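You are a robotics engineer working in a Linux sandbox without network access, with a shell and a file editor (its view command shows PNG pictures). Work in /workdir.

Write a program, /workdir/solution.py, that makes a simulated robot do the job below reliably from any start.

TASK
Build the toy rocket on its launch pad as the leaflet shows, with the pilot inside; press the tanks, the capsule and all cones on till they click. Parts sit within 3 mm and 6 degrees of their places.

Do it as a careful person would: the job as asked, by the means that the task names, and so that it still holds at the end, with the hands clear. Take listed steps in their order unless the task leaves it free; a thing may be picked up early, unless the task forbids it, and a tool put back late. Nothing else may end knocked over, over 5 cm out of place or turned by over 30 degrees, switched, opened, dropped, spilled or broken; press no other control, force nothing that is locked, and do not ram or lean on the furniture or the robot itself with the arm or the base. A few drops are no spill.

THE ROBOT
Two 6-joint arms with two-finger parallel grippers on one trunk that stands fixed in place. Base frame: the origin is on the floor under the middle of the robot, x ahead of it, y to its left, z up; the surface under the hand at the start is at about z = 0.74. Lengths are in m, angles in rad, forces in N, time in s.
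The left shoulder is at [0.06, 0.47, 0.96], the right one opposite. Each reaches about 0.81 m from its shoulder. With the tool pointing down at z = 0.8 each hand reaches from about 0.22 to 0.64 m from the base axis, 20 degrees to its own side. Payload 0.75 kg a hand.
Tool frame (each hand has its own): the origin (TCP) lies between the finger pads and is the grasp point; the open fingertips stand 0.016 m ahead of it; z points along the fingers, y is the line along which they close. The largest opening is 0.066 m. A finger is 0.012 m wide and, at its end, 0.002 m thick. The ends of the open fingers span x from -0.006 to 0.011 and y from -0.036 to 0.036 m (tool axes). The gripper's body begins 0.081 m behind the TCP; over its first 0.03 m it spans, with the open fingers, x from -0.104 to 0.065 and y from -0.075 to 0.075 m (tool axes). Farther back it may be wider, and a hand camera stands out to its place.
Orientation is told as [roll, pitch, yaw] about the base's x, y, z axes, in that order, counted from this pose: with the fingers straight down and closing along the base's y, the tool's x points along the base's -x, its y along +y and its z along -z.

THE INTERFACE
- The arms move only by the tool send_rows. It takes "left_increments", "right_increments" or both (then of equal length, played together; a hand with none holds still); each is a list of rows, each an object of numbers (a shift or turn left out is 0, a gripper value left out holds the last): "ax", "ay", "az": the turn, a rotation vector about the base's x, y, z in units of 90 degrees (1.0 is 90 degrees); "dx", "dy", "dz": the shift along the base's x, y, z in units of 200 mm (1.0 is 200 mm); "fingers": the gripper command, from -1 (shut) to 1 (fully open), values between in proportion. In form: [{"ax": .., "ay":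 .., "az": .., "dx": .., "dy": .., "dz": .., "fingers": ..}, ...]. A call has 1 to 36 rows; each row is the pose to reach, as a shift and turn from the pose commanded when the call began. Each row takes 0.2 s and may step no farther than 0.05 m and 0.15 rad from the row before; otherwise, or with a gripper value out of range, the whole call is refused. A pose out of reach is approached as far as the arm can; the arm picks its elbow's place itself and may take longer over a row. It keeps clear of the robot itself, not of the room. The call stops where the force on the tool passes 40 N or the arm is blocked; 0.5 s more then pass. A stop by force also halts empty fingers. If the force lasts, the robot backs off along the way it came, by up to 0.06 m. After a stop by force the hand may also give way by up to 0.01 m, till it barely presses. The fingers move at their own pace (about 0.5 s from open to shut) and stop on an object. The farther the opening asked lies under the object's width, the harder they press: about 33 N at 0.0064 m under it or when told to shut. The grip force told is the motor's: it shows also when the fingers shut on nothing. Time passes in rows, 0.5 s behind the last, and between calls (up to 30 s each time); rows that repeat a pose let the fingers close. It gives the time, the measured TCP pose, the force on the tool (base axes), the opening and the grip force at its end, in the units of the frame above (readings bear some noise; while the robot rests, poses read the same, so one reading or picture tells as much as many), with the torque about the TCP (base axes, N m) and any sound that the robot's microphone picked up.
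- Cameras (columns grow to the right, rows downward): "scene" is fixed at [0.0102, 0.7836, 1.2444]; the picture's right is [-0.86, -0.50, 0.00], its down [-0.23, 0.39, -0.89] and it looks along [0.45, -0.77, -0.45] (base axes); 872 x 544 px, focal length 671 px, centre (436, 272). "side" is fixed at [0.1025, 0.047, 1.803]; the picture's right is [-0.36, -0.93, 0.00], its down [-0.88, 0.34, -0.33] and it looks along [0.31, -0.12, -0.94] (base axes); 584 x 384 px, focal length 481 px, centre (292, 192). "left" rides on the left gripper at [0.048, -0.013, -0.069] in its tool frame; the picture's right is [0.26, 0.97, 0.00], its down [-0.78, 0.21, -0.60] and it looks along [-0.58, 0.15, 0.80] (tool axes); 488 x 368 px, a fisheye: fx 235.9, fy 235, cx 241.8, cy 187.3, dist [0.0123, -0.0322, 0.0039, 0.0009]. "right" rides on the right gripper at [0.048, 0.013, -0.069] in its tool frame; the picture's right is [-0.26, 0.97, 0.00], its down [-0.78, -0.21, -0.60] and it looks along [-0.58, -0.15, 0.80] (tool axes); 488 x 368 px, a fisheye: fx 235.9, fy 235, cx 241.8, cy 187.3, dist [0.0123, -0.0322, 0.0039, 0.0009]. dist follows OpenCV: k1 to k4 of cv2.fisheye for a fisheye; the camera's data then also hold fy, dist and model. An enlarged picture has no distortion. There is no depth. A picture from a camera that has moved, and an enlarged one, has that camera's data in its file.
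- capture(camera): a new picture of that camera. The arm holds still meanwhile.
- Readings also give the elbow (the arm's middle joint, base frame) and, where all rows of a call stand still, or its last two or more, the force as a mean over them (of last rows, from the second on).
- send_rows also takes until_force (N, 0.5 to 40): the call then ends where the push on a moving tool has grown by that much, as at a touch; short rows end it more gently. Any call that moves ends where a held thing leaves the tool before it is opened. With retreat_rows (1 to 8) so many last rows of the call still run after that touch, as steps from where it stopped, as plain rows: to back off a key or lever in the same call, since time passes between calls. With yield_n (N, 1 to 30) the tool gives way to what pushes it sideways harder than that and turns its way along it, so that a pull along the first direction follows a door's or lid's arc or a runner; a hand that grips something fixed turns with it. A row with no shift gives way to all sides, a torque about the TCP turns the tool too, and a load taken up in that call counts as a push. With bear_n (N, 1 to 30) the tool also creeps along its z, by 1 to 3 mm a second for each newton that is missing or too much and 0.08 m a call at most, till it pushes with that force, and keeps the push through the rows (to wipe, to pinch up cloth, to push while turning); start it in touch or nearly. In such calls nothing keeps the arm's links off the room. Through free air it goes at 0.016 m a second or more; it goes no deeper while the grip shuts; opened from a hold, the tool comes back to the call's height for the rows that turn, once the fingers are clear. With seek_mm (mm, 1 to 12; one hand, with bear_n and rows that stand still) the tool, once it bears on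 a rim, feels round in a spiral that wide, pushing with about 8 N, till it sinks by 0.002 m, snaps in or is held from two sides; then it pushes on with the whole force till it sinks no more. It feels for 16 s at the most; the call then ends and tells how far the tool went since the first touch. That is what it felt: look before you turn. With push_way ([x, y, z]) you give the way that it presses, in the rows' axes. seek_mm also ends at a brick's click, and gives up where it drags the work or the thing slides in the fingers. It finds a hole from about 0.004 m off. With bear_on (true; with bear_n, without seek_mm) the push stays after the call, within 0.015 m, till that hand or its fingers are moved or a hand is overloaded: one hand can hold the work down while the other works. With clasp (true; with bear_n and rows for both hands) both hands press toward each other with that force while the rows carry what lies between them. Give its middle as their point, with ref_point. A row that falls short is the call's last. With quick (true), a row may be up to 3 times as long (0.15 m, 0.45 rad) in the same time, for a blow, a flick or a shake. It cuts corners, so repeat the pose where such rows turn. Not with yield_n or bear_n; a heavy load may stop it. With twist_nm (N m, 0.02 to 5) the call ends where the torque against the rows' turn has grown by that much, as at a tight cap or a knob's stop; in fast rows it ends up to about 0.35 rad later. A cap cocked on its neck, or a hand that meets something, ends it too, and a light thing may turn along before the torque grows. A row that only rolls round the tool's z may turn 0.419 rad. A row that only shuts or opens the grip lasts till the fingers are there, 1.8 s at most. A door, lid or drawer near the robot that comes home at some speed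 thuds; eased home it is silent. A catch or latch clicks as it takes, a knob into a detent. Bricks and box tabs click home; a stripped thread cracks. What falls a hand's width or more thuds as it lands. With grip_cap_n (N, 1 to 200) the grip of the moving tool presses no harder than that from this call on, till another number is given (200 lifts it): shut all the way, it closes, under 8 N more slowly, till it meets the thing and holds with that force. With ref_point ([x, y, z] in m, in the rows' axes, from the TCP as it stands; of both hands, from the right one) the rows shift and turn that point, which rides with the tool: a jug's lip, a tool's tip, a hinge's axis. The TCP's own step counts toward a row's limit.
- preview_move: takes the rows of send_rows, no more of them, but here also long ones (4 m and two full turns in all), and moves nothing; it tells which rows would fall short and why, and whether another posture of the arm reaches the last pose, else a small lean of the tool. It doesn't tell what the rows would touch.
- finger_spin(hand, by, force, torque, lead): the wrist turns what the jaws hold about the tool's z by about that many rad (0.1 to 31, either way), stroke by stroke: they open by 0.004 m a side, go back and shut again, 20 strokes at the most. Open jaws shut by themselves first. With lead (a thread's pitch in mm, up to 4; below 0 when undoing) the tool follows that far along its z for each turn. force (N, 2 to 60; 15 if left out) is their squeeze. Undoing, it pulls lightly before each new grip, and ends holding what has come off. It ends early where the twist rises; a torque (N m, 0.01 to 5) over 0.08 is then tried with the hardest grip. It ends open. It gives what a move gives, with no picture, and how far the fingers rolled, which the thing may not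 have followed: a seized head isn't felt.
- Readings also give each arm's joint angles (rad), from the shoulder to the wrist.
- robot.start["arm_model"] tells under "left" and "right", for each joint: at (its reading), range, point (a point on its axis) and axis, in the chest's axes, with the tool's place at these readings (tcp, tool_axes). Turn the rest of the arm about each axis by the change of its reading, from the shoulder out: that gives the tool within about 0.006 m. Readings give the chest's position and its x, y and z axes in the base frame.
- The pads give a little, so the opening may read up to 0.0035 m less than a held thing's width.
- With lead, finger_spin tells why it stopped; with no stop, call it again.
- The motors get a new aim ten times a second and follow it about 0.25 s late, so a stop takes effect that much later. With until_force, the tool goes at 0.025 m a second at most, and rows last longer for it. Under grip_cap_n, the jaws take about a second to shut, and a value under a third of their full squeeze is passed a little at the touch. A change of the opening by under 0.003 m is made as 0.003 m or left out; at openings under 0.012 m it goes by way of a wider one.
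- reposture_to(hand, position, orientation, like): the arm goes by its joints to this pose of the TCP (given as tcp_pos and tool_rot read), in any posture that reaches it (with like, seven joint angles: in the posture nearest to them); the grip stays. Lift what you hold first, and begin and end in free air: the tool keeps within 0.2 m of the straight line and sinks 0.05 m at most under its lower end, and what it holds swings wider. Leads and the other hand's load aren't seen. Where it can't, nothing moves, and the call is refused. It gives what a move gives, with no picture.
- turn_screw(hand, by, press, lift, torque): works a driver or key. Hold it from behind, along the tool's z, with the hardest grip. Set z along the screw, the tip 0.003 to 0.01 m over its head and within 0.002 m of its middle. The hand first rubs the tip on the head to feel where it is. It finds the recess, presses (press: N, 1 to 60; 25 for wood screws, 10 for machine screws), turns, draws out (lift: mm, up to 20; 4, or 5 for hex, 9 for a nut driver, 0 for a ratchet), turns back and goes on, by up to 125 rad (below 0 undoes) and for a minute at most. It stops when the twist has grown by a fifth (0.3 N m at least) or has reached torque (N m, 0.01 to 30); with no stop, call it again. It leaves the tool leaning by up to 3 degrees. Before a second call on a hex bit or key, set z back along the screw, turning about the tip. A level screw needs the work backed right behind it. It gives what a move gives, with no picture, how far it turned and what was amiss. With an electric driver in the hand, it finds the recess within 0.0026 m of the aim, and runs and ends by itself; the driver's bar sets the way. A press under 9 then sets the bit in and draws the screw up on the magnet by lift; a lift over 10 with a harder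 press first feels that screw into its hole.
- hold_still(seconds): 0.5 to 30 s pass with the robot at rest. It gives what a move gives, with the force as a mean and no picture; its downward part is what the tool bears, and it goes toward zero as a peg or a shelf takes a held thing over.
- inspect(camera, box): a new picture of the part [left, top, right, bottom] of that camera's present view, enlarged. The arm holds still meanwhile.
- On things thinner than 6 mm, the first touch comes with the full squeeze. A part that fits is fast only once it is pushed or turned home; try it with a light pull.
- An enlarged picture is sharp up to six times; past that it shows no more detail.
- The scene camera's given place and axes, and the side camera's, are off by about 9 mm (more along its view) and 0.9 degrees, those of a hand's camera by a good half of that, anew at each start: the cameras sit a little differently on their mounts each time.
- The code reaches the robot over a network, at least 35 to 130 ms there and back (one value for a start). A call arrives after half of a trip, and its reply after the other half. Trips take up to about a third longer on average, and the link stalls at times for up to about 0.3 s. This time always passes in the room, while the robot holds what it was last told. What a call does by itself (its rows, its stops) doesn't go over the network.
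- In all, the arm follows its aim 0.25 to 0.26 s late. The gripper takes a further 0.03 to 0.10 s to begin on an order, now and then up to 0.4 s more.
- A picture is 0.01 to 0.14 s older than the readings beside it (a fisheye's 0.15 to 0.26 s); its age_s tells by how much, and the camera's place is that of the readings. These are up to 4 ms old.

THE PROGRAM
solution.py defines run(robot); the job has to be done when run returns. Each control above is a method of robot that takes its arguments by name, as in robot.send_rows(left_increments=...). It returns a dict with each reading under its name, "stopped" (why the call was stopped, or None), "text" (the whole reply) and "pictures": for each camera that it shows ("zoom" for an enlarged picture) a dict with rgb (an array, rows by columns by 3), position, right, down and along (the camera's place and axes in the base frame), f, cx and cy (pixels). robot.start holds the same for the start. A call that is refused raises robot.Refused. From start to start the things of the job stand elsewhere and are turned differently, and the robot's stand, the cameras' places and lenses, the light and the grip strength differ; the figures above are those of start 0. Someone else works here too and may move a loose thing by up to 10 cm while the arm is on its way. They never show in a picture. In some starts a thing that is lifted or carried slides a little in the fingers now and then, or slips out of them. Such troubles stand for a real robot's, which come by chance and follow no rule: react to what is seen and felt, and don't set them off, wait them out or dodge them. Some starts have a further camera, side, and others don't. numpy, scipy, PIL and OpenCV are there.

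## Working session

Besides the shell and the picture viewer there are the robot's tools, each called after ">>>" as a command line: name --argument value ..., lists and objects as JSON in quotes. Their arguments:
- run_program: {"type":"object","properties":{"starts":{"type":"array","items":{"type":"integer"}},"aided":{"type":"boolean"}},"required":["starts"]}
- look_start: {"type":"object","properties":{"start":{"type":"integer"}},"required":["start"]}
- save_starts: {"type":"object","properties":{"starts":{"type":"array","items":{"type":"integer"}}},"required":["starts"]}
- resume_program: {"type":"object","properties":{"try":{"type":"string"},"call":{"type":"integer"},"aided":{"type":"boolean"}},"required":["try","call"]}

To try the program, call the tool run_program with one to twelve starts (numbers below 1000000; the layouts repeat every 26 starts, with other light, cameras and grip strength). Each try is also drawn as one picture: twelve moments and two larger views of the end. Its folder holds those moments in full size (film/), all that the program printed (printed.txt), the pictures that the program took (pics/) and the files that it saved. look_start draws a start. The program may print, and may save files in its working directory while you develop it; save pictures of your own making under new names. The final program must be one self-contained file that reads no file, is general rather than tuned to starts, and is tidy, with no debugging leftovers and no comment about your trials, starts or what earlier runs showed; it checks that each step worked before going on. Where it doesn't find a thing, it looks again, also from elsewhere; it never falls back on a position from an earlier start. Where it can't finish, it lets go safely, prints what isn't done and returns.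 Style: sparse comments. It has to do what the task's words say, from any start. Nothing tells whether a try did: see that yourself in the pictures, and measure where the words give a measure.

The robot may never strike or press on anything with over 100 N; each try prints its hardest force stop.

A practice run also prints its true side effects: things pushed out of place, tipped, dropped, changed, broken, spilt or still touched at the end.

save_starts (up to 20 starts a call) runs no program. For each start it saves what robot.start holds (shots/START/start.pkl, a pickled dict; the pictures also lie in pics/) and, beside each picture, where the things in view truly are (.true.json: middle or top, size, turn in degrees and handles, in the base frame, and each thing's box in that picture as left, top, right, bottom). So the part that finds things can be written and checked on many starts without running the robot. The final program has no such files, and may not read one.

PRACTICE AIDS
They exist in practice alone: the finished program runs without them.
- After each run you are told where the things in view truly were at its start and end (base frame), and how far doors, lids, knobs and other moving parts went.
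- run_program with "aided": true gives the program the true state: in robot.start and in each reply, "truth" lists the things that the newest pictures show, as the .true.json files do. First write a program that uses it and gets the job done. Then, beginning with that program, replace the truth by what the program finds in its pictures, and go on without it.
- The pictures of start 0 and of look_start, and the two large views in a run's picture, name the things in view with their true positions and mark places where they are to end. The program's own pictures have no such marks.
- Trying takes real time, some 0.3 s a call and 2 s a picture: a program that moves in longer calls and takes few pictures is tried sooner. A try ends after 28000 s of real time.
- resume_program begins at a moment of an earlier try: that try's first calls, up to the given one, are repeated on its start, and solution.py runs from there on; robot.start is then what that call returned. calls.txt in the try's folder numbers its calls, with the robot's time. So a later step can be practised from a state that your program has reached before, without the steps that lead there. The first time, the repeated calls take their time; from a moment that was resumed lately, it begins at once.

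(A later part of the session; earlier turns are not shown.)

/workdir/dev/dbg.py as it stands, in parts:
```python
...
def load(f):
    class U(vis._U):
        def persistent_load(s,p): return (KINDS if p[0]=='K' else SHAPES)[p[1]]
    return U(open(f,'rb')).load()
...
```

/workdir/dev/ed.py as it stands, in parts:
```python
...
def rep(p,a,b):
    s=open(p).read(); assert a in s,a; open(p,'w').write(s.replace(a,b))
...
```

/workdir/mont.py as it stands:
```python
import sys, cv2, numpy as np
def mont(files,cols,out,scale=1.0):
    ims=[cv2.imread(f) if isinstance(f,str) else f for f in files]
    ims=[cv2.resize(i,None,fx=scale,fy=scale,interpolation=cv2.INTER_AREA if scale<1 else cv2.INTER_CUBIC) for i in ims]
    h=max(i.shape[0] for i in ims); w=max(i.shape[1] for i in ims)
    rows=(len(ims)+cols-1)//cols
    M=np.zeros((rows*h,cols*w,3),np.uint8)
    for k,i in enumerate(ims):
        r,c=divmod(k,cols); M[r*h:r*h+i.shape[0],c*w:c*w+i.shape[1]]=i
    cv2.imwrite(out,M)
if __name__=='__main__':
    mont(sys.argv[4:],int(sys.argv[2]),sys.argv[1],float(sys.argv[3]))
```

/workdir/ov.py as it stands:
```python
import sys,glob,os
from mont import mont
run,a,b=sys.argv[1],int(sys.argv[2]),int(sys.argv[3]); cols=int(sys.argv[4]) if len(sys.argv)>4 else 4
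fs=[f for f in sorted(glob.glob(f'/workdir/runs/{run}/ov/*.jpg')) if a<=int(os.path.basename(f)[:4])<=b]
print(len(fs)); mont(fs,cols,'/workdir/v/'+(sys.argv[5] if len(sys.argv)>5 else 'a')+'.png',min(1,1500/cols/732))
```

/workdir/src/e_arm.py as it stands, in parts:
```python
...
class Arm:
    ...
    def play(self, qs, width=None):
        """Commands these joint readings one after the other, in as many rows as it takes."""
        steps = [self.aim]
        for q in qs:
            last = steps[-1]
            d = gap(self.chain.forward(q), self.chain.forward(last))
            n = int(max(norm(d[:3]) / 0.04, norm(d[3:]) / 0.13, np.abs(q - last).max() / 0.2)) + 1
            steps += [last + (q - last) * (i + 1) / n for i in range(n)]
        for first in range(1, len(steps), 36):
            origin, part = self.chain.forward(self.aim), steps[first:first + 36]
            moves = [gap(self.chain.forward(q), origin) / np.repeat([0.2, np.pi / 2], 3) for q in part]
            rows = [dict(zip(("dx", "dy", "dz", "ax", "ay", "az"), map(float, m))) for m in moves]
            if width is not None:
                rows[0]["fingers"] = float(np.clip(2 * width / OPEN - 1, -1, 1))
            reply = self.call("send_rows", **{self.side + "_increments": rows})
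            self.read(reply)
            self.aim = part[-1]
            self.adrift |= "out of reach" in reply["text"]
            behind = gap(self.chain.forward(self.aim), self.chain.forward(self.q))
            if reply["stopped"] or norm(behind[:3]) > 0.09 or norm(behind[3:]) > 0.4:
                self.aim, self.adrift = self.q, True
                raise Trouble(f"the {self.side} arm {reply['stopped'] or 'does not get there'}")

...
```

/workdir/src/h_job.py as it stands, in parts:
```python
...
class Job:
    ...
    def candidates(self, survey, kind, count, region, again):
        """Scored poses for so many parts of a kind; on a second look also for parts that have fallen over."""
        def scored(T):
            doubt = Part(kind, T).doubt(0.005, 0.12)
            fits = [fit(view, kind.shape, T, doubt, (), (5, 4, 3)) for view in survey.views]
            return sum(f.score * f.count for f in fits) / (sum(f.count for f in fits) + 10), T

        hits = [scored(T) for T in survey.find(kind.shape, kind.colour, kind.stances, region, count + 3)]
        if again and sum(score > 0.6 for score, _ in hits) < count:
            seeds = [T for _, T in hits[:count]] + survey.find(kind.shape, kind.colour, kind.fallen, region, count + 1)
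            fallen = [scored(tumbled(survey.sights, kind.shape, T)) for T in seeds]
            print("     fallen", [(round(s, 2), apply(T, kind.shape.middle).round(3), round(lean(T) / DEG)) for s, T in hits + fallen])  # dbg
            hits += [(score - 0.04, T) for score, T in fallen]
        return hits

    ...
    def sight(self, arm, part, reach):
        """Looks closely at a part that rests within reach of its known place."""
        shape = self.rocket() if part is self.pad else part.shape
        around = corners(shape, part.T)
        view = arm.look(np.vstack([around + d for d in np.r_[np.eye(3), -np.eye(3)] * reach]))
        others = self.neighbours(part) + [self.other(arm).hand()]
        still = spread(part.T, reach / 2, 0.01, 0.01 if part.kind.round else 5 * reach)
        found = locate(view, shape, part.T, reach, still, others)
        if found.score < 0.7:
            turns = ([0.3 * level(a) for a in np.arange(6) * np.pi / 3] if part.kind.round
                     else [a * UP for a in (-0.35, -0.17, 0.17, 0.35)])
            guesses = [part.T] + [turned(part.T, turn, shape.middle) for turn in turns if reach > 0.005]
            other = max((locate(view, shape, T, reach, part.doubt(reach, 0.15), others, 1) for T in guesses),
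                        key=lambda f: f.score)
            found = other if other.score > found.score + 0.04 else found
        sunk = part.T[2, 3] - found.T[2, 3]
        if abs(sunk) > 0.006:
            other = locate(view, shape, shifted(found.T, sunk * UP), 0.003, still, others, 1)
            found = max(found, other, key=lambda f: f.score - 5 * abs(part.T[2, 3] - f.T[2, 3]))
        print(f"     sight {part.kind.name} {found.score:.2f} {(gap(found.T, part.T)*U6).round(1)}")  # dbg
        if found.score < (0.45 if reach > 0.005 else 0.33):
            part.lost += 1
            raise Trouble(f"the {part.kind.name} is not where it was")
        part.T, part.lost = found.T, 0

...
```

```bash
cd /workdir; for s in 1 2 4 15; do echo "=== $s"; awk '/DROPPED/{n=NR} {a[NR]=$0} END{for(i=n;i<=NR && i<n+26;i++) print a[i]}' runs/033_start$s/log.txt | grep -v "^  File\|^    [a-z~ ]*[\^~]" | cut -c1-330; done
```

```text
=== 1
DROPPED ['booster', 'flat', 0.4] [ 0.626  -0.3605  0.7444] [ 0.4813 -0.5422  0.823 ]
Trouble: dropped on purpose.
     fallen [(0.37, array([ 0.348, -0.585,  0.804]), 0), (0.2, array([ 0.396, -0.306,  0.804]), 0), (0.23, array([ 0.399, -0.276,  0.804]), 0), (0.27, array([ 0.327, -0.543,  0.804]), 0), (0.43, array([ 0.345, -0.587,  0.768]), 108), (0.41, array([ 0.333, -0.589,  0.752]), 87), (0.47, array([ 0.75 , -0.029,  0.804]), 26)]
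     sight booster 0.78 [ 0.1 -0.1 -2.5 -0.1  0.1  0. ]
     sight booster 0.75 [ 0.3  0.2 -0.3  0.  -0.  -0. ]
     sight booster 0.76 [-0.2 -0.1  0.2 -0.   0.  -0. ]
     width 10.5 of 12
       0.80 0.68 [ -3.9   0.3 136.1   0.5  -1.5   0.3] [0.1 2.6 3.5]
       0.73 0.56 [-10.3  -0.5  32.4   0.    0.1   0.7] [-0.6  2.2  2.6]
       0.69 0.57 [-0.2  0.5 18.5 -0.   0.1 -0. ] [0.1 0.9 2.7]
     enter
       0.68 0.55 [-0.8 -1.6  6.4 -0.8  0.8 -0.3] [0.2 1.8 3.4]
     down
       0.66 0.54 [-0.7 -1.3  1.  -0.9  1.  -0.7] [-1.   1.5  5.5]
     check [-0.  -0.1  0.1  0.2  0.   0. ] 0.56 0.62
== booster call 460 cpu 150 wall 1257 mem 256
     fallen [(0.38, array([ 0.348, -0.585,  0.804]), 0), (0.28, array([ 0.327, -0.546,  0.804]), 0), (0.19, array([ 0.396, -0.312,  0.804]), 0), (0.22, array([ 0.399, -0.276,  0.804]), 0), (0.46, array([ 0.351, -0.574,  0.774]), 130), (0.43, array([ 0.331, -0.596,  0.754]), 90), (0.47, array([ 0.751, -0.03 ,  0.802]), 23)]
     fallen [(0.24, array([0.393, 0.336, 0.804]), 0), (0.22, array([0.396, 0.315, 0.804]), 0), (0.2, array([0.39 , 0.357, 0.804]), 0), (0.43, array([0.762, 0.009, 0.804]), 0), (0.28, array([0.393, 0.339, 0.778]), 122), (0.49, array([0.758, 0.024, 0.773]), 68), (0.47, array([0.757, 0.068, 0.782]), 55)]
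Trouble: no booster is in sight.
     fallen [(0.35, array([ 0.348, -0.585,  0.804]), 0), (0.28, array([ 0.327, -0.546,  0.804]), 0), (0.19, array([ 0.396, -0.312,  0.804]), 0), (0.19, array([ 0.399, -0.279,  0.804]), 0), (0.39, array([ 0.346, -0.584,  0.771]), 123), (0.37, array([ 0.333, -0.587,  0.761]), 83), (0.47, array([ 0.75 , -0.03 ,  0.804]), 25)]
     fallen [(0.25, array([0.393, 0.339, 0.804]), 0), (0.24, array([0.396, 0.315, 0.804]), 0), (0.41, array([0.756, 0.009, 0.804]), 0), (0.4, array([0.765, 0.057, 0.804]), 0), (0.28, array([0.393, 0.343, 0.794]), 140), (0.48, array([0.763, 0.013, 0.767]), 109), (0.44, array([0.765, 0.061, 0.808]), 22)]
Trouble: no booster is in sight.
     fallen [(0.36, array([ 0.348, -0.585,  0.804]), 0), (0.28, array([ 0.327, -0.543,  0.804]), 0), (0.2, array([ 0.396, -0.315,  0.804]), 0), (0.39, array([0.765, 0.057, 0.804]), 0), (0.41, array([ 0.345, -0.582,  0.768]), 108), (0.34, array([ 0.333, -0.584,  0.761]), 85), (0.4, array([ 0.331, -0.554,  0.759]), 98)]
     fallen [(0.25, array([0.393, 0.336, 0.804]), 0), (0.26, array([0.396, 0.315, 0.804]), 0), (0.19, array([0.39 , 0.357, 0.804]), 0), (0.41, array([0.765, 0.057, 0.804]), 0), (0.27, array([0.392, 0.342, 0.78 ]), 117), (0.47, array([0.756, 0.022, 0.773]), 122), (0.5, array([0.759, 0.067, 0.78 ]), 55)]
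     spare 274.7 0.026000000000000002 usual 42.5 [[0.509, -0.309, -0.803, 0.807], [0.677, 0.72, 0.152, 0.058], [0.532, -0.621, 0.576, 0.746]]
     sight booster 0.39 [ 13.6  -8.3   2.2 -18.   -5.3  -0.1]
=== 2
DROPPED ['pilot', 'flat', 0.5] [0.6324 0.3146 0.7461] [0.4969 0.2275 0.8165]
Trouble: dropped on purpose.
     sight pilot 0.39 [  5.3  -4.4  -2.6 -21.2  -6.5  -0.8]
Trouble: the pilot is not where it was.
     sight pilot 0.39 [  5.2  -4.6  -3.3 -21.9  -5.7  -0.7]
Trouble: the pilot is not where it was.
     sight pilot 0.39 [  5.9  -4.5  -3.2 -22.7  -7.1  -1.1]
Trouble: the pilot is not where it was.
     sight pilot 0.39 [  6.1  -3.3  -2.8 -22.   -7.9  -1.2]
Trouble: the pilot is not where it was.
     sight pilot 0.34 [-0.3 -2.7  2.2 -0.1  0.1 -0. ]
Trouble: the pilot is not where it was.
Traceback (most recent call last):
=== 4
DROPPED ['cone', 'flat', 0.4] [ 0.4513 -0.4375  0.7452] [ 0.4151 -0.1691  0.8219]
Trouble: dropped on purpose.
     sight cone 0.35 [ -0.7  16.3 -17.1   0.1  -0.3   0. ]
Trouble: the cone is not where it was.
     sight cone 0.36 [ -8.   -9.6   4.2 -28.1  16.8  -2.4]
Trouble: the cone is not where it was.
     sight cone 0.35 [ -7.5  -8.7   4.2 -24.6  15.7  -2. ]
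Trouble: the cone is not where it was.
     sight cone 0.35 [ -8.4  -8.9   3.9 -28.   16.9  -2.4]
Trouble: the cone is not where it was.
     sight cone 0.36 [ -8.5  -9.6   4.6 -29.7  17.1  -2.6]
Trouble: the cone is not where it was.
Traceback (most recent call last):
=== 15
DROPPED ['cone', 'flat', 0.4] [ 0.4306 -0.4416  0.745 ] [ 0.3921 -0.1704  0.8274]
Trouble: dropped on purpose.
     fallen [(0.34, array([ 0.375, -0.135,  0.76 ]), 0), (0.2, array([ 0.369, -0.156,  0.76 ]), 0), (0.61, array([ 0.373, -0.133,  0.75 ]), 108), (0.61, array([ 0.373, -0.133,  0.75 ]), 108), (0.33, array([ 0.371, -0.156,  0.764]), 151)]
     sight cone 0.79 [ 3.7 -3.   0.7  0.3  0.3  0. ]
     sight cone 0.72 [-0.7  2.   0.1 -0.4 -0.4 -0. ]
     sight cone 0.67 [-0.7 -0.1  0.9 -0.4 -0.  -0. ]
     sight cone 0.67 [ 0.1 -0.  -0.  -0.   0.1 -0. ]
     width 24.8 of 26
       0.72 0.53 [-0.4 -0.  21.  -1.1  0.4 -0. ] [0.4 1.1 2.9]
       0.69 0.54 [-0.5 -1.3 12.7 -0.1  0.1  0.1] [-0.4  2.2  3.7]
       0.69 0.53 [-1.4 -0.1 13.9  0.3  0.1 -0. ] [0.2 2.1 3.3]
       0.71 0.53 [ 0.7 -0.3 13.2 -0.5  0.   0.1] [0.  0.3 2.9]
     enter
       0.72 0.52 [ 0.8 -0.6  2.4 -0.7  0.1 -0. ] [0.1 1.9 3.5]
     down
       0.70 0.51 [ 1.  -0.2  1.3 -0.  -0.2  0.5] [0.2 1.  5.3]
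     push 10 [ 0.5  3.6 16.2]
   [507 send_rows] heard: snap
     push 16 [ 0.   2.8 20.7]
     check [ 0.1  0.2  0.  -0.6  0.1  0. ] 0.66 0.80
== cone call 513 cpu 182 wall 1374 mem 301
     spare 12.3 0.026000000000000002 usual 132.5 [[-0.359, 0.126, -0.925, 0.387], [-0.259, 0.938, 0.228, -0.137], [0.897, 0.322, -0.304, 0.755]]
     sight cone 0.74 [-0.   0.5  0.2 -0.2 -0.8 -0. ]
     sight cone 0.63 [-0.2 -0.1  1.2  0.1  0.1 -0.1]
     width 25.6 of 26
     sight cone 0.38 [  0.9   2.1  -3.8 -13.1   9.    5.8]
```

```bash
cd /workdir; cat src/f_search.py; cat dev/t_fall.py
```

```text
# ---------------------------------------------------------------- finding things

def corners(shape, T):
    return apply(T, shape.corners)


def resting(shape, R):
    """The pose of a body that is turned by R and rests on the level 0, with its middle over the origin."""
    return pose(R, -np.r_[(R @ shape.middle)[:2], (shape.corners @ R[2]).min()])


def balance(view):
    """The gain that makes the grey table in this view neutral and of a usual brightness."""
    rgb = view.rgb[:view.size[1] // 2].reshape(-1, 3) + 1
    tone = rgb.mean(1)
    rgb = rgb[(tone > 0.6 * np.percentile(tone, 80)) & (np.ptp(rgb, axis=1) < 0.3 * tone) & (tone < 245)]
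    return 140 / np.median(rgb, 0) if len(rgb) > 500 else 1.0


def on_plane(view, uv, z):
    """Where the rays of these pixels meet the level z."""
    rays = view.rays(np.atleast_2d(uv)) @ view.pose[:3, :3].T
    return view.pose[:3, 3] + rays * ((z - view.pose[2, 3]) / np.minimum(rays[:, 2], -0.05))[:, None]


def fit(view, shape, T, stiffness, others=(), reaches=(16, 8, 4, 3), start=None):
    """A body believed at T, fitted to one view; all poses are in the base frame."""
    return Fit(shape, T if start is None else start, [(view, view.C, [view.hand, *others])], T, stiffness, reaches)


def bettered(view, shape, T, found, shifts, stiffness, others):
    """The best of the fits that start at these shifts from T, if it is clearly better than the one found."""
    best = max((fit(view, shape, shifted(T, d), stiffness, others, (12, 6, 3)) for d in shifts), key=lambda f: f.score)
    return best if best.score > found.score + 0.015 else found


def locate(view, shape, T, reach, stiffness, others=(), tries=2):
    """Like fit, for a body that may lie as much as reach (m) off T."""
    seen = view.C @ T
    hidden = [(s, view.C @ P) for s, P in (view.hand, *others)]
    starts = [view.pose @ pose(R) @ seen for R in best_shifts(view, shape, seen, hidden, reach / norm(seen[:3, 3]), tries)]
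    fits = [fit(view, shape, pose(T[:3, :3], S[:3, 3]), stiffness, others, start=S) for S in starts]
    best = max(fits or [fit(view, shape, T, stiffness, others)], key=lambda f: f.score)
    if tries > 1:
        ray = unit(apply(best.T, shape.middle) - view.pose[:3, 3])
        best = bettered(view, shape, best.T, best, np.outer([-1, 1], min(reach, 0.005) * ray), stiffness, others)
    return best


def tumbled(views, shape, T):
    """The pose of a body that lies on the table about where T has it, turned in any way."""
    spot = np.r_[apply(T, shape.middle)[:2], TABLE + 0.004]
    poses = [shifted(resting(shape, R), spot) for R in Rotation.random(600, 0).as_matrix()]
    for reaches, count in (((7,), 50), ((6, 4, 3), 1)):
        fits = [Fit(shape, S, views, S, spread(S, 0.008, 0.25, 0.25), reaches) for S in poses]
        fits.sort(key=lambda f: 10 * max(abs(corners(shape, f.T)[:, 2].min() - spot[2]), 0.005) - f.score)
        poses = [f.T for f in fits[:count]]
    return poses[0]


def spot_pad(view):
    """Where the largest yellow patch of a whole picture lies, if it has the pad's size."""
    yellow = cv2.morphologyEx((view.tint(YELLOW) > 0.5).astype(np.uint8), cv2.MORPH_OPEN, np.ones((3, 3)))
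    _, labels, stats, _ = cv2.connectedComponentsWithStats(yellow)
    for label in 1 + np.argsort(-stats[1:, cv2.CC_STAT_AREA])[:3]:
        v, u = np.nonzero(labels == label)
        (x, y), r = cv2.minEnclosingCircle(on_plane(view, np.c_[u, v], TABLE + 0.016)[:, :2].astype(np.float32))
        if 0.055 < r < 0.13 and len(u) > 300:
            return upright([x, y, TABLE])
    return None


def turned_pad(view, T):
    """The bare pad near T, however it is turned: one fit for each way that its pegs may lie."""
    pad = SHAPES["pad"]
    guesses = [T @ spun(k * 15 * DEG) for k in range(4)]
    T = max((locate(view, pad, S, 0.025, spread(S, 0.02, 0.04, 0.15), (), 1) for S in guesses), key=lambda f: f.score).T
    return [fit(view, pad, T @ spun(k * 60 * DEG), spread(T, 0.01, 0.04, 0.05)) for k in range(3)]


def find_fingers(arm, views):
    """Finds the open fingertips in the camera's frame. Only they stay dark in all the views."""
    view = View({**views[0].picture, "rgb": np.max([v.picture["rgb"] for v in views], 0)}, arm.gain)
    shape, T = fingers(views[0].width), inv(arm.mount)
    sight, fits = unit(apply(T, FINGERTIP)), []
    for depth in np.arange(-15, 16, 5) * MM:
        S = shifted(T, depth * sight)
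        for R in best_shifts(view, shape, S, [], 0.2):
            start = shifted(S, (R - np.eye(3)) @ apply(S, FINGERTIP))
            fits.append(Fit(shape, start, [(view, np.eye(4), [])], T, spread(T, 0.008, 0.007, 0.007), (16, 8, 4, 3)))

    def both(f):
        return min(f.share((f.points[:, 2] > -0.02) & (side * f.points[:, 1] > 0) & f.strong) for side in (-1, 1))

    best = max(fits, key=both)
    if both(best) < 0.4:
        raise Trouble(f"the {arm.side} camera does not show its fingers")
    arm.seen_tip = apply(best.T, FINGERTIP)
    arm.flaws[6:9] -= arm.tip_offset(arm.flaws)
    return best


def covered(view, bodies):
    """The pixels that these (shape, pose) bodies may cover."""
    v, u = np.mgrid[2:view.size[1]:4, 2:view.size[0]:4]
    depth = cast([(shape, view.C @ T) for shape, T in bodies], view.rays(np.c_[u.ravel(), v.ravel()]))[0]
    mask = cv2.dilate(np.isfinite(depth).astype(np.uint8).reshape(u.shape), np.ones((3, 3)))
    return cv2.resize(mask, tuple(view.size), interpolation=cv2.INTER_NEAREST) > 0


class Survey:
    """Whole pictures taken from several sides, read on a grid that lies over the table."""

    LOW, STEP, CELL, SIZE = np.array([0.0, -0.765]), 0.003, 15, (315, 510)

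    def __init__(self, views):
        self.views, self.sights = views, [(view, view.C, [view.hand]) for view in views]
        v, u = np.mgrid[:views[0].size[1], :views[0].size[0]]
        self.clear = [view.inside(np.dstack([u, v]), 3) & ~covered(view, [view.hand]) for view in views]

    @classmethod
    def point(cls, i, j, z):
        return np.stack(np.broadcast_arrays(cls.LOW[0] + cls.STEP * i, cls.LOW[1] + cls.STEP * j, z), -1)

    @classmethod
    def grid(cls, z):
        return cls.point(*np.indices(cls.SIZE), z)

    @classmethod
    def index(cls, P):
        ij = np.round((np.asarray(P)[..., :2] - cls.LOW) / cls.STEP).astype(int)
        return tuple(np.moveaxis(np.clip(ij, 0, np.array(cls.SIZE) - 1), -1, 0))

    def pixels(self, k, uv):
        u, v = np.moveaxis(np.clip(np.round(uv), 0, self.views[k].size - 1).astype(int), -1, 0)
        return v, u

    def tinted(self, colour, z, slack=1):
        """For each grid point at height z, the share of the views seeing it that show this colour there."""
        P, shown, seen = self.grid(z).reshape(-1, 3), 0.0, 0.0
        for k, view in enumerate(self.views):
            X = apply(view.C, P)
            at = self.pixels(k, view.project(X))
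            clear = self.clear[k][at] & (np.linalg.norm(X, axis=1) < 0.55)
            tint = cv2.dilate(view.tint(colour) * self.clear[k], np.ones((slack, slack)))
            shown, seen = shown + tint[at] * clear, seen + clear
        return (shown / np.maximum(seen, 1.5)).reshape(self.SIZE)

    def match(self, k, shape, T, shifts):
        """How well the outline at T, moved by each shift, meets edges of its colours in view k; how much is seen."""
        view = self.views[k]
        line = Outline(view, shape, view.C @ T, (), 4.0)
        i = np.flatnonzero(line.strong)
        if len(i) < 10:
            return 0.0, 0.0
        i = i[np.linspace(0, len(i) - 1, min(len(i), 48)).astype(int)]
        uv = view.project(apply(view.C, (apply(T, line.points[i]) + shifts[:, None]).reshape(-1, 3)))
        a, b = (self.pixels(k, uv.reshape(len(shifts), -1, 2) + s * line.normal[i]) for s in (-2.0, 2.0))
        contrast = np.linalg.norm(view.rgb[a] - view.rgb[b], axis=2) / ((view.rgb[a] + view.rgb[b]).mean(2) / 2 + 40)
        fits = view.colours[(*a, line.sides[0, i])] / 255 ** 2 * view.colours[(*b, line.sides[1, i])]
        clear = self.clear[k][a] & self.clear[k][b]
        return (contrast / (contrast + 0.2) * fits * clear).mean(1), clear.mean(1)

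    def find(self, shape, colour, stances, region, count):
        """The likeliest poses at so many spots within a region of the grid. Stances are poses about the origin."""
        n, found = self.CELL, []

        def cells(grid):
            return grid.reshape(-1, n, self.SIZE[1] // n, n).max((1, 3))

        height = apply(stances[0], shape.middle)[2]
        likely = cells(cv2.dilate(self.tinted(colour, TABLE + height, 7), np.ones((7, 7))) * region) > 0.5
        shifts = self.point(*np.mgrid[:n, :n], 0.0).reshape(-1, 3) - self.point(n // 2, n // 2, 0.0)
        for stance in stances:
            score, seen = np.zeros((2, len(self.views), *self.SIZE), np.float32)
            for i, j in np.argwhere(likely) * n:
                T = shifted(stance, self.point(i + n // 2, j + n // 2, TABLE + 0.004))
                for k in range(len(self.views)):
                    for grid, value in zip((score, seen), self.match(k, shape, T, shifts)):
                        grid[k, i:i + n, j:j + n] = np.resize(value, (n, n))
            score, seen = (sum(cv2.dilate(g, np.ones((3, 3))) + g for g in grids) for grids in (score, seen))
            total = score / (seen + 1) * region
            likely &= cells(total) >= np.sort(cells(total), None)[-6 * count]
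            for _ in range(count):
                i, j = np.unravel_index(total.argmax(), total.shape)
                found.append((float(total[i, j]), shifted(stance, self.point(i, j, TABLE + 0.005))))
                total[max(i - 6, 0):i + 7, max(j - 6, 0):j + 7] = 0
        poses = []
        for score, T in sorted(found, key=lambda f: -f[0]):
            if score > 0.15 and all(norm(apply(T, shape.middle) - apply(S, shape.middle)) > 0.021 for S in poses):
                poses.append(T)
        return poses[:count]


def find_notch(grey, region):
    """The corner of the cut-out at the table's far left, in which a higher bench stands."""
    template = np.zeros((81, 81), np.float32)
    template[34:, 34:], template[40:, 40:], template[46:, 46:] = 1, -1, 0
    score = cv2.filter2D(np.float32(grey - 0.5), -1, template / np.abs(template).sum()) * region
    if score.max() < 0.15:
        raise Trouble("the table's far left corner does not show")
    return Survey.point(*np.unravel_index(score.argmax(), score.shape), 0.0)[:2] - Survey.STEP / 2
from dbg import *
def pictures(run,side,last=4,skip=0):
    fs=sorted(glob.glob(f'/workdir/runs/{run}/pics/*_{side}.json'),key=lambda f:int(os.path.basename(f).split('_')[0]))
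    out=[]
    for f in fs[len(fs)-last-skip:len(fs)-skip]:
        j=json.load(open(f)); j['rgb']=cv2.imread(f[:-4]+'png')[...,::-1].copy(); out.append(j)
    return out
def case(run,side='right',skip=0):
    job=load(sorted(glob.glob(f'/workdir/runs/{run}/ck_*.pkl'),key=lambda f:int(f.split('_')[-1][:-4]))[-1]); arm=job.arms[side]; vs=[]
    for pic in pictures(run,side,4,skip):
        v=View(pic,arm.gain); v.q=arm.chain.inverse(v.told@inv(arm.mount)); v.arm,v.width=arm,OPEN; vs.append(arm.placed(v))
    return job,arm,vs
def crops(vs,shape,T,r=45,k=4):
    out=[]
    for v in vs:
        im=draw(v,[(shape,v.C@T)],k=k,others=[(v.hand[0],v.C@v.hand[1])]); u,w=(v.project(apply(v.C@T,shape.middle)[None])[0]*k).astype(int)
        out.append(np.pad(im,((2*r*k,)*2,(2*r*k,)*2,(0,0)))[max(w+r*k,0):,max(u+r*k,0):][:2*r*k,:2*r*k])
    return np.hstack([cv2.resize(o,(360,360)) if o.size else np.zeros((360,360,3),'u1') for o in out])
if __name__=='__main__':
  rows=[]
  for run,skip in (('030_start44',0),('029_start17',0)):
    job,arm,vs=case(run,skip=skip)
    print(json.load(open(sorted(glob.glob(f'/workdir/runs/{run}/pics/*.json'))[-1])).keys(), len(vs))
    kind=KINDS['fin']; shape=kind.shape; sv=Survey(vs); grid=Survey.grid(0.)
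    x,y,_=np.moveaxis(grid-job.origin,-1,0)
    region=(np.abs(x+.04)<.25)&(np.abs(y*arm.sign-.29)<.27)
    for p,r in [(job.pad,.075)]+[(p,.02) for p in job.loose if p.kind is not kind]: region&=np.linalg.norm((grid-p.middle())[...,:2],axis=-1)>r
    st=[pose(about_z(h)@rot([s*np.pi/2,0,0]),[0,0,.008])@pose(None,-shape.middle) for h in np.arange(12)*30*DEG for s in(-1,1)]
    t=time.time(); c=sv.find(shape,kind.colour,st,region,4); print(time.time()-t,[apply(T,shape.middle).round(3) for T in c])
    views=[(v,v.C,[v.hand]) for v in vs]
    mid=apply(c[0],shape.middle); t=time.time()
    leans=[np.zeros(3)]+[.45*level(a) for a in np.arange(4)*np.pi/2]
    starts=[pose(rot(l)@S[:3,:3],mid)@pose(None,-shape.middle) for S in st for l in leans]
    fits=sorted((Fit(shape,T,views,T,spread(T,.008,.25,.25),(6,4,3)) for T in starts),key=lambda f:-f.score); print(time.time()-t)
    for f in fits[:6]: print(round(f.score,2),round(f.count),apply(f.T,shape.middle).round(3),f.T[:3,0].round(2),f.T[:3,1].round(2))
    rows.append(crops(vs,shape,fits[0].T))
  cv2.imwrite('/workdir/v/a.png',np.vstack(rows))
```

```bash
cd /workdir/dev; cat ed.py; grep -n "floor < TABLE" src_031/h_job.py; for s in 15 21 6; do echo "=== $s"; awk '/DROPPED/{n=NR} {a[NR]=$0} END{for(i=n;i<=NR;i++) print a[i]}' ../runs/033_start$s/log.txt | grep -v "^  File\|^    [a-z~ ]*[\^~]\|^       0" | cut -c1-200 | tail -32 | head -24; done
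```

```text
def sub(p,a,b,new):
    s=open(p).read(); i=s.index(a); j=s.index(b,i) if b else len(s); open(p,'w').write(s[:i]+new+s[j:])
def rep(p,a,b):
    s=open(p).read(); assert a in s,a; open(p,'w').write(s.replace(a,b))
J,A,G,F,D,C,B=['/workdir/src/'+n+'.py' for n in('h_job','e_arm','g_plan','f_search','d_vision','c_models','b_shapes')]
162:        region = (np.abs(x + 0.04) < 0.25) & (np.abs(y * arm.sign - 0.29) < 0.27) & (self.floor < TABLE + 0.1)
=== 15
   [507 send_rows] heard: snap
     push 16 [ 0.   2.8 20.7]
     check [ 0.1  0.2  0.  -0.6  0.1  0. ] 0.66 0.80
== cone call 513 cpu 182 wall 1374 mem 301
     spare 12.3 0.026000000000000002 usual 132.5 [[-0.359, 0.126, -0.925, 0.387], [-0.259, 0.938, 0.228, -0.137], [0.897, 0.322, -0.304, 0.755]]
     sight cone 0.74 [-0.   0.5  0.2 -0.2 -0.8 -0. ]
     sight cone 0.63 [-0.2 -0.1  1.2  0.1  0.1 -0.1]
     width 25.6 of 26
     sight cone 0.38 [  0.9   2.1  -3.8 -13.1   9.    5.8]
Trouble: the cone is not where it was.
     sight cone 0.39 [  0.7   2.   -3.5 -12.8   9.    5.9]
Trouble: the cone is not where it was.
     sight cone 0.38 [ 0.6 11.9 -7.5 24.1  0.9 -0.3]
Trouble: the cone is not where it was.
     sight cone 0.39 [ 0.6 13.2 -8.7 24.5  0.6 -0.5]
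Trouble: the cone is not where it was.
     sight cone 0.42 [ 3.3  8.5 -4.9 19.6 -4.4 -0.4]
Trouble: the cone is not where it was.
     sight cone 0.35 [-10.4  -8.1   2.7 -27.   27.9  -1.4]
Trouble: the cone is not where it was.
Traceback (most recent call last):
=== 21
     down
     check [ 0.3 -0.4  0.1  0.1 -0.2 -0. ] 0.62 0.64
== booster call 465 cpu 176 wall 1245 mem 248
     fallen [(0.34, array([ 0.222, -0.636,  0.804]), 0), (0.14, array([ 0.306, -0.216,  0.804]), 0), (0.31, array([ 0.216, -0.672,  0.804]), 0), (0.28, array([ 0.24 , -0.612,  0.804]), 0), (0.37, arra
     fallen [(0.22, array([ 0.267, -0.096,  0.804]), 0), (0.17, array([ 0.243, -0.114,  0.804]), 0), (0.2, array([0.402, 0.054, 0.804]), 0), (0.2, array([0.318, 0.273, 0.804]), 0), (0.3, array([ 0.267
Trouble: no booster is in sight.
     fallen [(0.34, array([ 0.225, -0.636,  0.804]), 0), (0.39, array([ 0.279, -0.681,  0.804]), 0), (0.32, array([ 0.213, -0.675,  0.804]), 0), (0.29, array([ 0.24 , -0.609,  0.804]), 0), (0.35, arra
     fallen [(0.21, array([ 0.267, -0.096,  0.804]), 0), (0.13, array([ 0.243, -0.114,  0.804]), 0), (0.21, array([0.318, 0.27 , 0.804]), 0), (0.2, array([0.399, 0.054, 0.804]), 0), (0.28, array([ 0.2
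Trouble: no booster is in sight.
     fallen [(0.33, array([ 0.222, -0.639,  0.804]), 0), (0.31, array([ 0.213, -0.675,  0.804]), 0), (0.39, array([ 0.279, -0.675,  0.804]), 0), (0.31, array([ 0.24 , -0.609,  0.804]), 0), (0.32, arra
     fallen [(0.2, array([ 0.267, -0.093,  0.804]), 0), (0.13, array([ 0.243, -0.114,  0.804]), 0), (0.2, array([0.318, 0.273, 0.804]), 0), (0.2, array([0.399, 0.054, 0.804]), 0), (0.3, array([ 0.268,
Trouble: no booster is in sight.
     fallen [(0.3, array([ 0.222, -0.645,  0.804]), 0), (0.32, array([ 0.213, -0.675,  0.804]), 0), (0.4, array([ 0.279, -0.69 ,  0.804]), 0), (0.37, array([ 0.225, -0.624,  0.804]), 0), (0.34, array(
     fallen [(0.16, array([ 0.243, -0.114,  0.804]), 0), (0.24, array([ 0.267, -0.099,  0.804]), 0), (0.22, array([0.402, 0.054, 0.804]), 0), (0.2, array([0.318, 0.27 , 0.804]), 0), (0.26, array([ 0.2
Trouble: no booster is in sight.
     fallen [(0.34, array([ 0.222, -0.636,  0.804]), 0), (0.28, array([ 0.213, -0.675,  0.804]), 0), (0.39, array([ 0.279, -0.678,  0.804]), 0), (0.3, array([ 0.24 , -0.615,  0.804]), 0), (0.37, array
     fallen [(0.21, array([ 0.267, -0.096,  0.804]), 0), (0.1, array([ 0.243, -0.114,  0.804]), 0), (0.2, array([0.402, 0.054, 0.804]), 0), (0.2, array([0.318, 0.273, 0.804]), 0), (0.25, array([ 0.265
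Trouble: no booster is in sight.
     fallen [(0.3, array([ 0.222, -0.642,  0.804]), 0), (0.38, array([ 0.279, -0.678,  0.804]), 0), (0.29, array([ 0.213, -0.675,  0.804]), 0), (0.28, array([ 0.24 , -0.612,  0.804]), 0), (0.34, array
     fallen [(0.22, array([ 0.267, -0.099,  0.804]), 0), (0.15, array([ 0.243, -0.114,  0.804]), 0), (0.13, array([ 0.246, -0.066,  0.804]), 0), (0.19, array([0.318, 0.273, 0.804]), 0), (0.25, array([
Trouble: no booster is in sight.
Traceback (most recent call last):
=== 6
Trouble: the booster is not where it was.
     fallen [(0.32, array([ 0.3  , -0.219,  0.804]), 0), (0.29, array([ 0.288, -0.582,  0.804]), 0), (0.32, array([ 0.294, -0.561,  0.804]), 0), (0.24, array([ 0.282, -0.198,  0.804]), 0), (0.32, arra
     fallen [(0.39, array([0.717, 0.027, 0.804]), 0), (0.44, array([0.72 , 0.081, 0.804]), 0), (0.4, array([ 0.72 , -0.027,  0.804]), 0), (0.4, array([0.72 , 0.006, 0.804]), 0), (0.54, array([0.737, 0
     spare 303.3 0.026000000000000002 usual 99.0 [[-0.926, 0.087, -0.367, 0.759], [-0.217, -0.919, 0.329, 0.004], [-0.309, 0.385, 0.87, 0.74]]
     sight booster 0.34 [14.3  4.1 -1.5  7.2 -9.8 -2.8]
Trouble: the booster is not where it was.
     fallen [(0.3, array([ 0.297, -0.216,  0.804]), 0), (0.28, array([ 0.288, -0.579,  0.804]), 0), (0.3, array([ 0.297, -0.558,  0.804]), 0), (0.47, array([ 0.315, -0.609,  0.804]), 0), (0.28, array(
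     spare 191.2 0.026000000000000002 usual 1384.8 [[0.744, 0.315, 0.589, 0.682], [-0.12, -0.804, 0.583, -0.065], [0.657, -0.504, -0.56, 0.817]]
     sight booster 0.45 [ 9.4 -3.1 31.9 -7.6 10.  -5.5]
     sight booster 0.35 [-12.   12.4   1.2 -17.1   3.5   3. ]
Trouble: the booster is not where it was.
     fallen [(0.3, array([ 0.288, -0.579,  0.804]), 0), (0.34, array([ 0.297, -0.558,  0.804]), 0), (0.48, array([ 0.315, -0.615,  0.804]), 0), (0.39, array([0.72 , 0.027, 0.804]), 0), (0.38, array([ 
     sight booster 0.20 [-2.7  0.   1.4  0.1 -0.2 -0. ]
Trouble: the booster is not where it was.
     fallen [(0.29, array([ 0.291, -0.573,  0.804]), 0), (0.24, array([ 0.297, -0.216,  0.804]), 0), (0.33, array([ 0.297, -0.552,  0.804]), 0), (0.38, array([0.72 , 0.036, 0.804]), 0), (0.43, array([
     fallen [(0.22, array([0.357, 0.261, 0.804]), 0), (0.23, array([0.357, 0.228, 0.804]), 0), (0.43, array([0.714, 0.078, 0.804]), 0), (0.41, array([0.72 , 0.027, 0.804]), 0), (0.26, array([0.359, 0.
Trouble: no booster is in sight.
     fallen [(0.29, array([ 0.285, -0.585,  0.804]), 0), (0.34, array([ 0.294, -0.564,  0.804]), 0), (0.36, array([0.72 , 0.039, 0.804]), 0), (0.45, array([ 0.315, -0.615,  0.804]), 0), (0.35, array([
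     sight booster 0.21 [-3.2 -2.9  0.1  0.1 -0.2  0. ]
Trouble: the booster is not where it was.
Traceback (most recent call last):
```

```bash
cd /workdir; ls runs/033_start15/ov/*.jpg | tail -14; python ov.py 033_start15 514 570 4; grep -h "     plan" runs/0[23]*/log.txt | awk '{print $2,$3}' | sort -k2 -n -r | head; python - <<'EOF'
import json,glob,numpy as np
m=[]
for f in sorted(glob.glob('/workdir/shots/*/pics/*scene*.true.json'))+sorted(glob.glob('/workdir/shots/*/*scene*.true.json')):
    t=json.load(open(f)); 
    print(f, type(t), (t if isinstance(t,list) else list(t.items()))[:1]); break
EOF
```

```text
runs/033_start15/ov/0505.jpg
runs/033_start15/ov/0513.jpg
runs/033_start15/ov/0515.jpg
runs/033_start15/ov/0517.jpg
runs/033_start15/ov/0520.jpg
runs/033_start15/ov/0523.jpg
runs/033_start15/ov/0537.jpg
runs/033_start15/ov/0539.jpg
runs/033_start15/ov/0548.jpg
runs/033_start15/ov/0550.jpg
runs/033_start15/ov/0559.jpg
runs/033_start15/ov/0561.jpg
runs/033_start15/ov/0570.jpg
runs/033_start15/ov/0572.jpg
11
nose 109.3
nose 105.4
nose 105.4
nose 95.8
nose 88.7
nose 88.7
fin 73.4
yoke 62.4
yoke 61.8
yoke 61.8
/workdir/shots/0/pics/000_scene.true.json <class 'dict'> [('time_s', 0.0)]
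```

View /workdir/v/a.png

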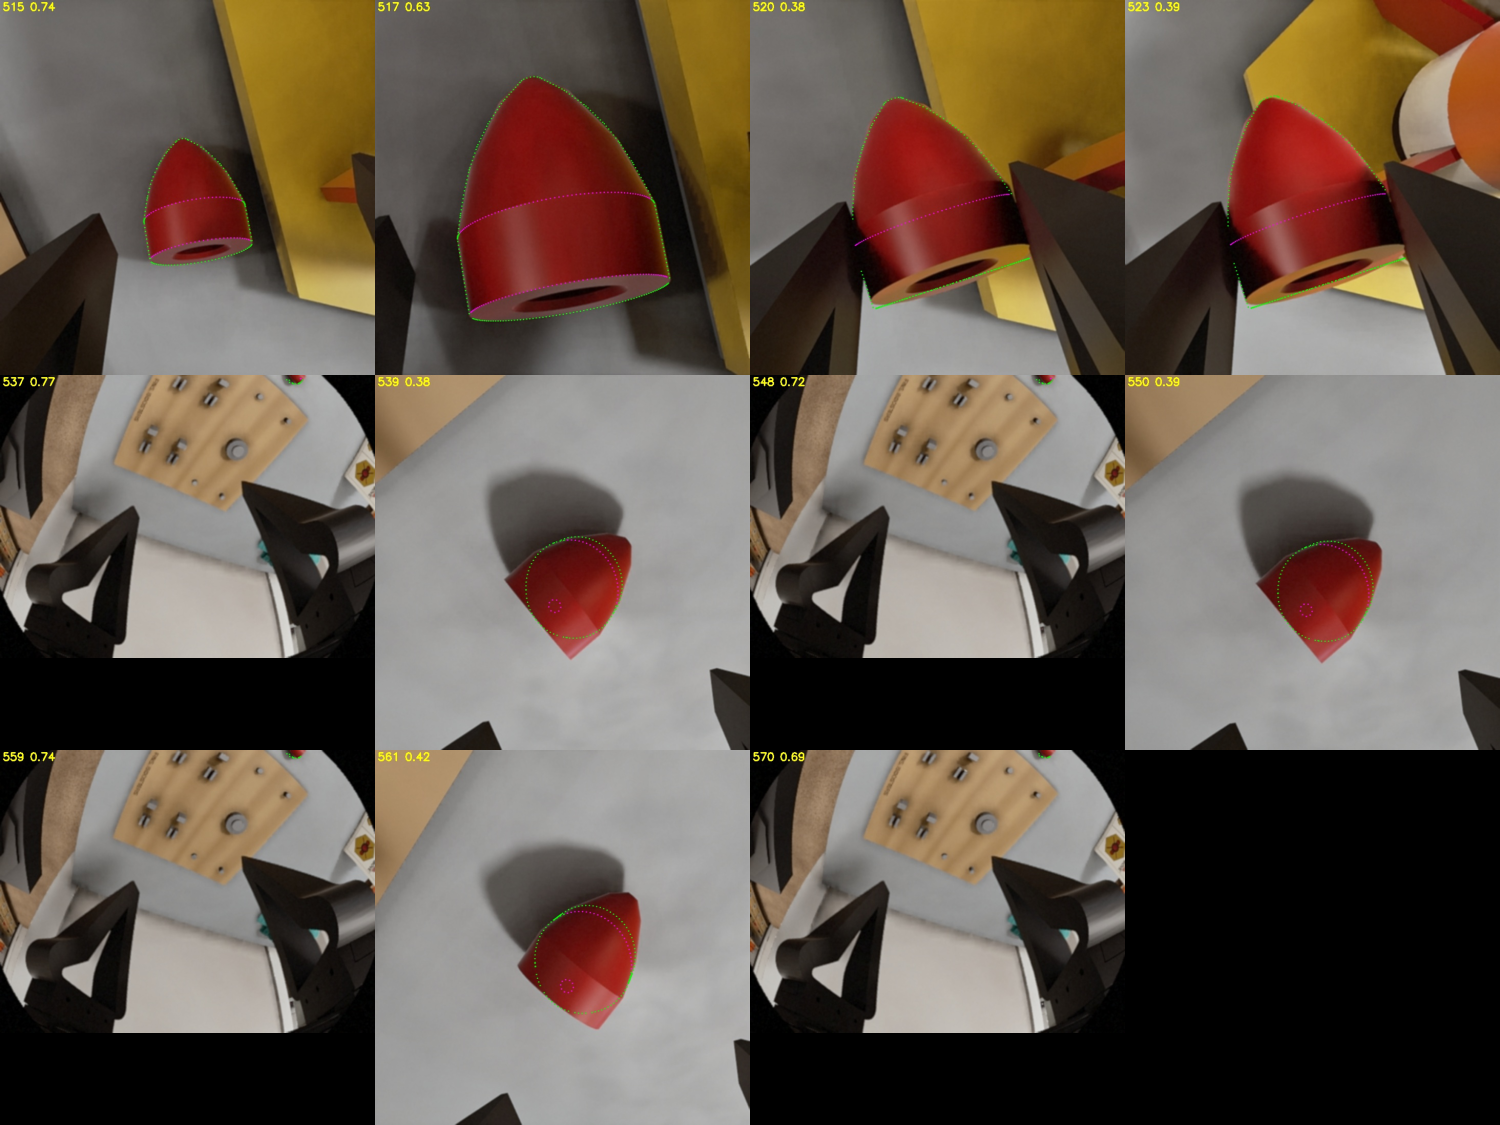

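```bash
cd /workdir/dev; python - <<'EOF'
import json,glob,numpy as np
t=json.load(open('/workdir/shots/0/pics/000_scene.true.json')); print(t.keys()); k=[k for k in t if k!='time_s'][0]; print(str(t[k])[:600])
EOF
cat > /tmp/x.py <<'EOF'
from ed import *
rep(A,'''        steps = [self.aim]
        for q in qs:
''','''        steps = [self.aim]
        for q in np.clip(qs, *(self.chain.limits + [0.04, -0.04]).T):
''')
rep(J,"        if again and sum(score > 0.6 for score, _ in hits) < count:\n","        if again:\n")
rep(J,"if found.score < (0.45 if reach > 0.005 else 0.33):","if found.score < (0.45 if reach > 0.01 else 0.33):")
EOF
PYTHONPATH=. python /tmp/x.py
```

```text
dict_keys(['time_s', 'things'])
[{'name': 'launch pad', 'centre': [0.454, -0.064, 0.768], 'size': [0.139, 0.16, 0.057], 'yaw': -80.0, 'tilt': 0, 'foot_top_z': [0.74, 0.797], 'box': [419, 253, 513, 309]}, {'name': 'engine bell', 'centre': [0.379, 0.411, 0.754], 'size': [0.044, 0.044, 0.02], 'yaw': 82.0, 'tilt': 11, 'foot_top_z': [0.739, 0.769], 'box': [291, 457, 334, 502]}, {'name': 'tail section', 'centre': [0.361, 0.303, 0.773], 'size': [0.051, 0.051, 0.054], 'yaw': -5.0, 'tilt': 0, 'foot_top_z': [0.746, 0.8], 'box': [360, 384, 408, 445]}, {'name': 'rocket fin', 'centre': [0.37, -0.288, 0.777], 'size': [0.043, 0.009, 0.062]
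```

```bash
cd /workdir/dev; python - <<'EOF'
import json,glob,numpy as np
out=[]
for d in sorted(glob.glob('/workdir/shots/*')):
    th={}
    for f in glob.glob(d+'/pics/*.true.json'):
        for t in json.load(open(f))['things']: th[(t['name'],tuple(t.get('centre',[0,0,0])))]=t
    pad=[c for n,c in th if n=='launch pad']
    if not pad: continue
    p=np.array(pad[0]); rel=[(n,np.round(np.array(c)-p,3)) for n,c in th if any(w in n for w in ('bell','tail','fin','tank','booster','yoke','cone','adapter','capsule','pilot'))]
    m=[(r[0],r[1],n) for n,r in rel if abs(r[1])<.275]
    lf=[np.round(np.array(c)-p,3)[:2].tolist() for n,c in th if 'leaflet' in n]
    out.append(max(m)); print(d[-3:],p[:2],max(m),lf)
print(max(out))
EOF
```

```text
s/0 [ 0.454 -0.064] (np.float64(0.084), np.float64(-0.148), 'side booster') []
s/1 [0.605 0.034] (np.float64(0.043), np.float64(-0.191), 'side booster') []
/10 [ 0.578 -0.041] (np.float64(0.081), np.float64(-0.206), 'side booster') []
/11 [ 0.369 -0.041] (np.float64(0.136), np.float64(-0.273), 'side booster') []
/12 [ 0.581 -0.002] (np.float64(0.078), np.float64(-0.154), 'side booster') []
/13 [ 0.46  -0.025] (np.float64(0.104), np.float64(-0.174), 'side booster') []
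/14 [ 0.575 -0.039] (np.float64(0.089), np.float64(-0.182), 'side booster') []
/15 [ 0.463 -0.09 ] (np.float64(0.098), np.float64(0.225), 'toy pilot') []
/16 [ 0.534 -0.004] (np.float64(0.074), np.float64(-0.215), 'side booster') []
/17 [ 0.483 -0.036] (np.float64(0.052), np.float64(-0.175), 'side booster') []
/18 [0.54  0.047] (np.float64(0.127), np.float64(-0.232), 'side booster') []
/19 [ 0.574 -0.033] (np.float64(0.018), np.float64(-0.182), 'side booster') []
s/2 [ 0.54  -0.008] (np.float64(0.093), np.float64(-0.19), 'side booster') []
/20 [ 0.506 -0.044] (np.float64(0.092), np.float64(-0.195), 'side booster') []
/21 [ 0.446 -0.074] (np.float64(0.117), np.float64(-0.189), 'side booster') []
/22 [ 0.545 -0.049] (np.float64(0.094), np.float64(-0.168), 'side booster') []
/23 [0.581 0.101] (np.float64(0.059), np.float64(-0.185), 'side booster') []
/24 [ 0.61 -0.05] (np.float64(0.046), np.float64(-0.157), 'side booster') []
/25 [0.573 0.097] (np.float64(0.071), np.float64(-0.165), 'side booster') []
/26 [ 0.454 -0.064] (np.float64(0.084), np.float64(-0.148), 'side booster') []
/27 [0.605 0.034] (np.float64(0.043), np.float64(-0.191), 'side booster') []
/28 [ 0.54  -0.008] (np.float64(0.093), np.float64(-0.19), 'side booster') []
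/29 [ 0.394 -0.096] (np.float64(0.123), np.float64(-0.212), 'side booster') []
s/3 [ 0.394 -0.096] (np.float64(0.123), np.float64(-0.212), 'side booster') []
/30 [0.478 0.012] (np.float64(0.064), np.float64(0.247), 'toy pilot') []
/31 [0.619 0.086] (np.float64(0.027), np.float64(-0.193), 'side booster') []
/32 [0.556 0.002] (np.float64(0.028), np.float64(-0.206), 'side booster') []
/33 [0.526 0.017] (np.float64(0.135), np.float64(-0.237), 'side booster') []
/34 [0.524 0.008] (np.float64(0.12), np.float64(-0.154), 'side booster') []
/35 [ 0.545 -0.036] (np.float64(0.064), np.float64(-0.167), 'side booster') []
/36 [ 0.578 -0.041] (np.float64(0.081), np.float64(-0.206), 'side booster') []
/37 [ 0.369 -0.041] (np.float64(0.136), np.float64(-0.273), 'side booster') []
/38 [ 0.581 -0.002] (np.float64(0.078), np.float64(-0.154), 'side booster') []
/39 [ 0.46  -0.025] (np.float64(0.104), np.float64(-0.174), 'side booster') []
s/4 [0.478 0.012] (np.float64(0.064), np.float64(0.247), 'toy pilot') []
s/5 [0.619 0.086] (np.float64(0.027), np.float64(-0.193), 'side booster') []
s/6 [0.556 0.002] (np.float64(0.028), np.float64(-0.206), 'side booster') []
s/7 [0.526 0.017] (np.float64(0.135), np.float64(-0.237), 'side booster') []
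s/8 [0.524 0.008] (np.float64(0.12), np.float64(-0.154), 'side booster') []
s/9 [ 0.545 -0.036] (np.float64(0.064), np.float64(-0.167), 'side booster') []
(np.float64(0.136), np.float64(-0.273), 'side booster')
```

```bash
cd /workdir; grep "     spare" runs/03[23]*/log.txt | awk '{print $1,$3,substr($4,1,5),$6}' | column -c 200; grep -h "     plan" runs/030*/log.txt runs/029*/log.txt | awk '{print $2,$3}' | sort -k2 -n -r | head -20 | column -c 200
```

```text
bash: column: command not found
bash: column: command not found
```

```bash
cd /workdir; grep "     spare" runs/03[23]*/log.txt | awk '{printf "%s %s %s %s | ", substr($1,6,12),$3,substr($4,1,5),$6}'; echo; grep "     plan" runs/030*/log.txt runs/029*/log.txt | awk '{print $3,$4,substr($1,6,12)}' | sort -k2 -n -r | head -20 | tr '\n' '|'
```

```text
032_start0/l 0.3 0.004 163.1 | 032_start0/l 35.7 0.023 362.8 | 032_start11/ 0.3 0.004 139.7 | 032_start11/ 49.6 0.023 516.2 | 032_start17/ 0.5 0.004 148.4 | 032_start17/ 20.3 0.023 288.6 | 032_start2/l 30.4 0.023 274.6 | 032_start2/l 23.7 0.023 275.6 | 032_start2/l 24.1 0.023 275.8 | 032_start2/l 19.8 0.023 281.0 | 032_start2/l 24.4 0.023 274.7 | 032_start2/l 22.4 0.023 281.0 | 032_start44/ 59.4 0.023 270.9 | 032_start44/ 76.1 0.004 379.9 | 032_start7/l 0.2 0.004 261.4 | 032_start7/l 2.7 0.023 404.3 | 033_start1/l 18.7 0.023 290.5 | 033_start1/l 274.7 0.026 42.5 | 033_start1/l 239.8 0.026 1645.1 | 033_start1/l 206.9 0.026 1461.0 | 033_start15/ 31.3 0.023 600.1 | 033_start15/ 12.3 0.026 132.5 | 033_start19/ 8.2 0.023 203.2 | 033_start2/l 51.6 0.004 0.1 | 033_start2/l 21.6 0.026 132.4 | 033_start21/ 63.3 0.023 576.7 | 033_start21/ 63.5 0.023 592.5 | 033_start21/ 67.1 0.023 588.6 | 033_start21/ 69.1 0.023 588.6 | 033_start21/ 70.8 0.023 588.9 | 033_start4/l 1.5 0.026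 137.4 | 033_start6/l 303.3 0.026 99.0 | 033_start6/l 191.2 0.026 1384.8 | 033_start8/l 19.3 0.023 324.9 | 033_start8/l 0.2 0.052 482.2 | 
nose 109.3 029_start37/|nose 105.4 029_start37/|nose 105.4 029_start37/|nose 95.8 029_start34/|nose 88.7 029_start34/|nose 88.7 029_start34/|fin 73.4 029_start25/|yoke 62.4 029_start25/|yoke 61.8 029_start25/|yoke 61.8 029_start25/|fin 56.3 030_start51/|fin 52.4 030_start51/|yoke 48.9 029_start23/|yoke 48.9 029_start23/|yoke 48.7 029_start23/|fin 44.6 030_start25/|fin 44.3 030_start25/|fin 40.8 030_start23/|fin 40.8 030_start23/|fin 40.3 030_start49/|
```

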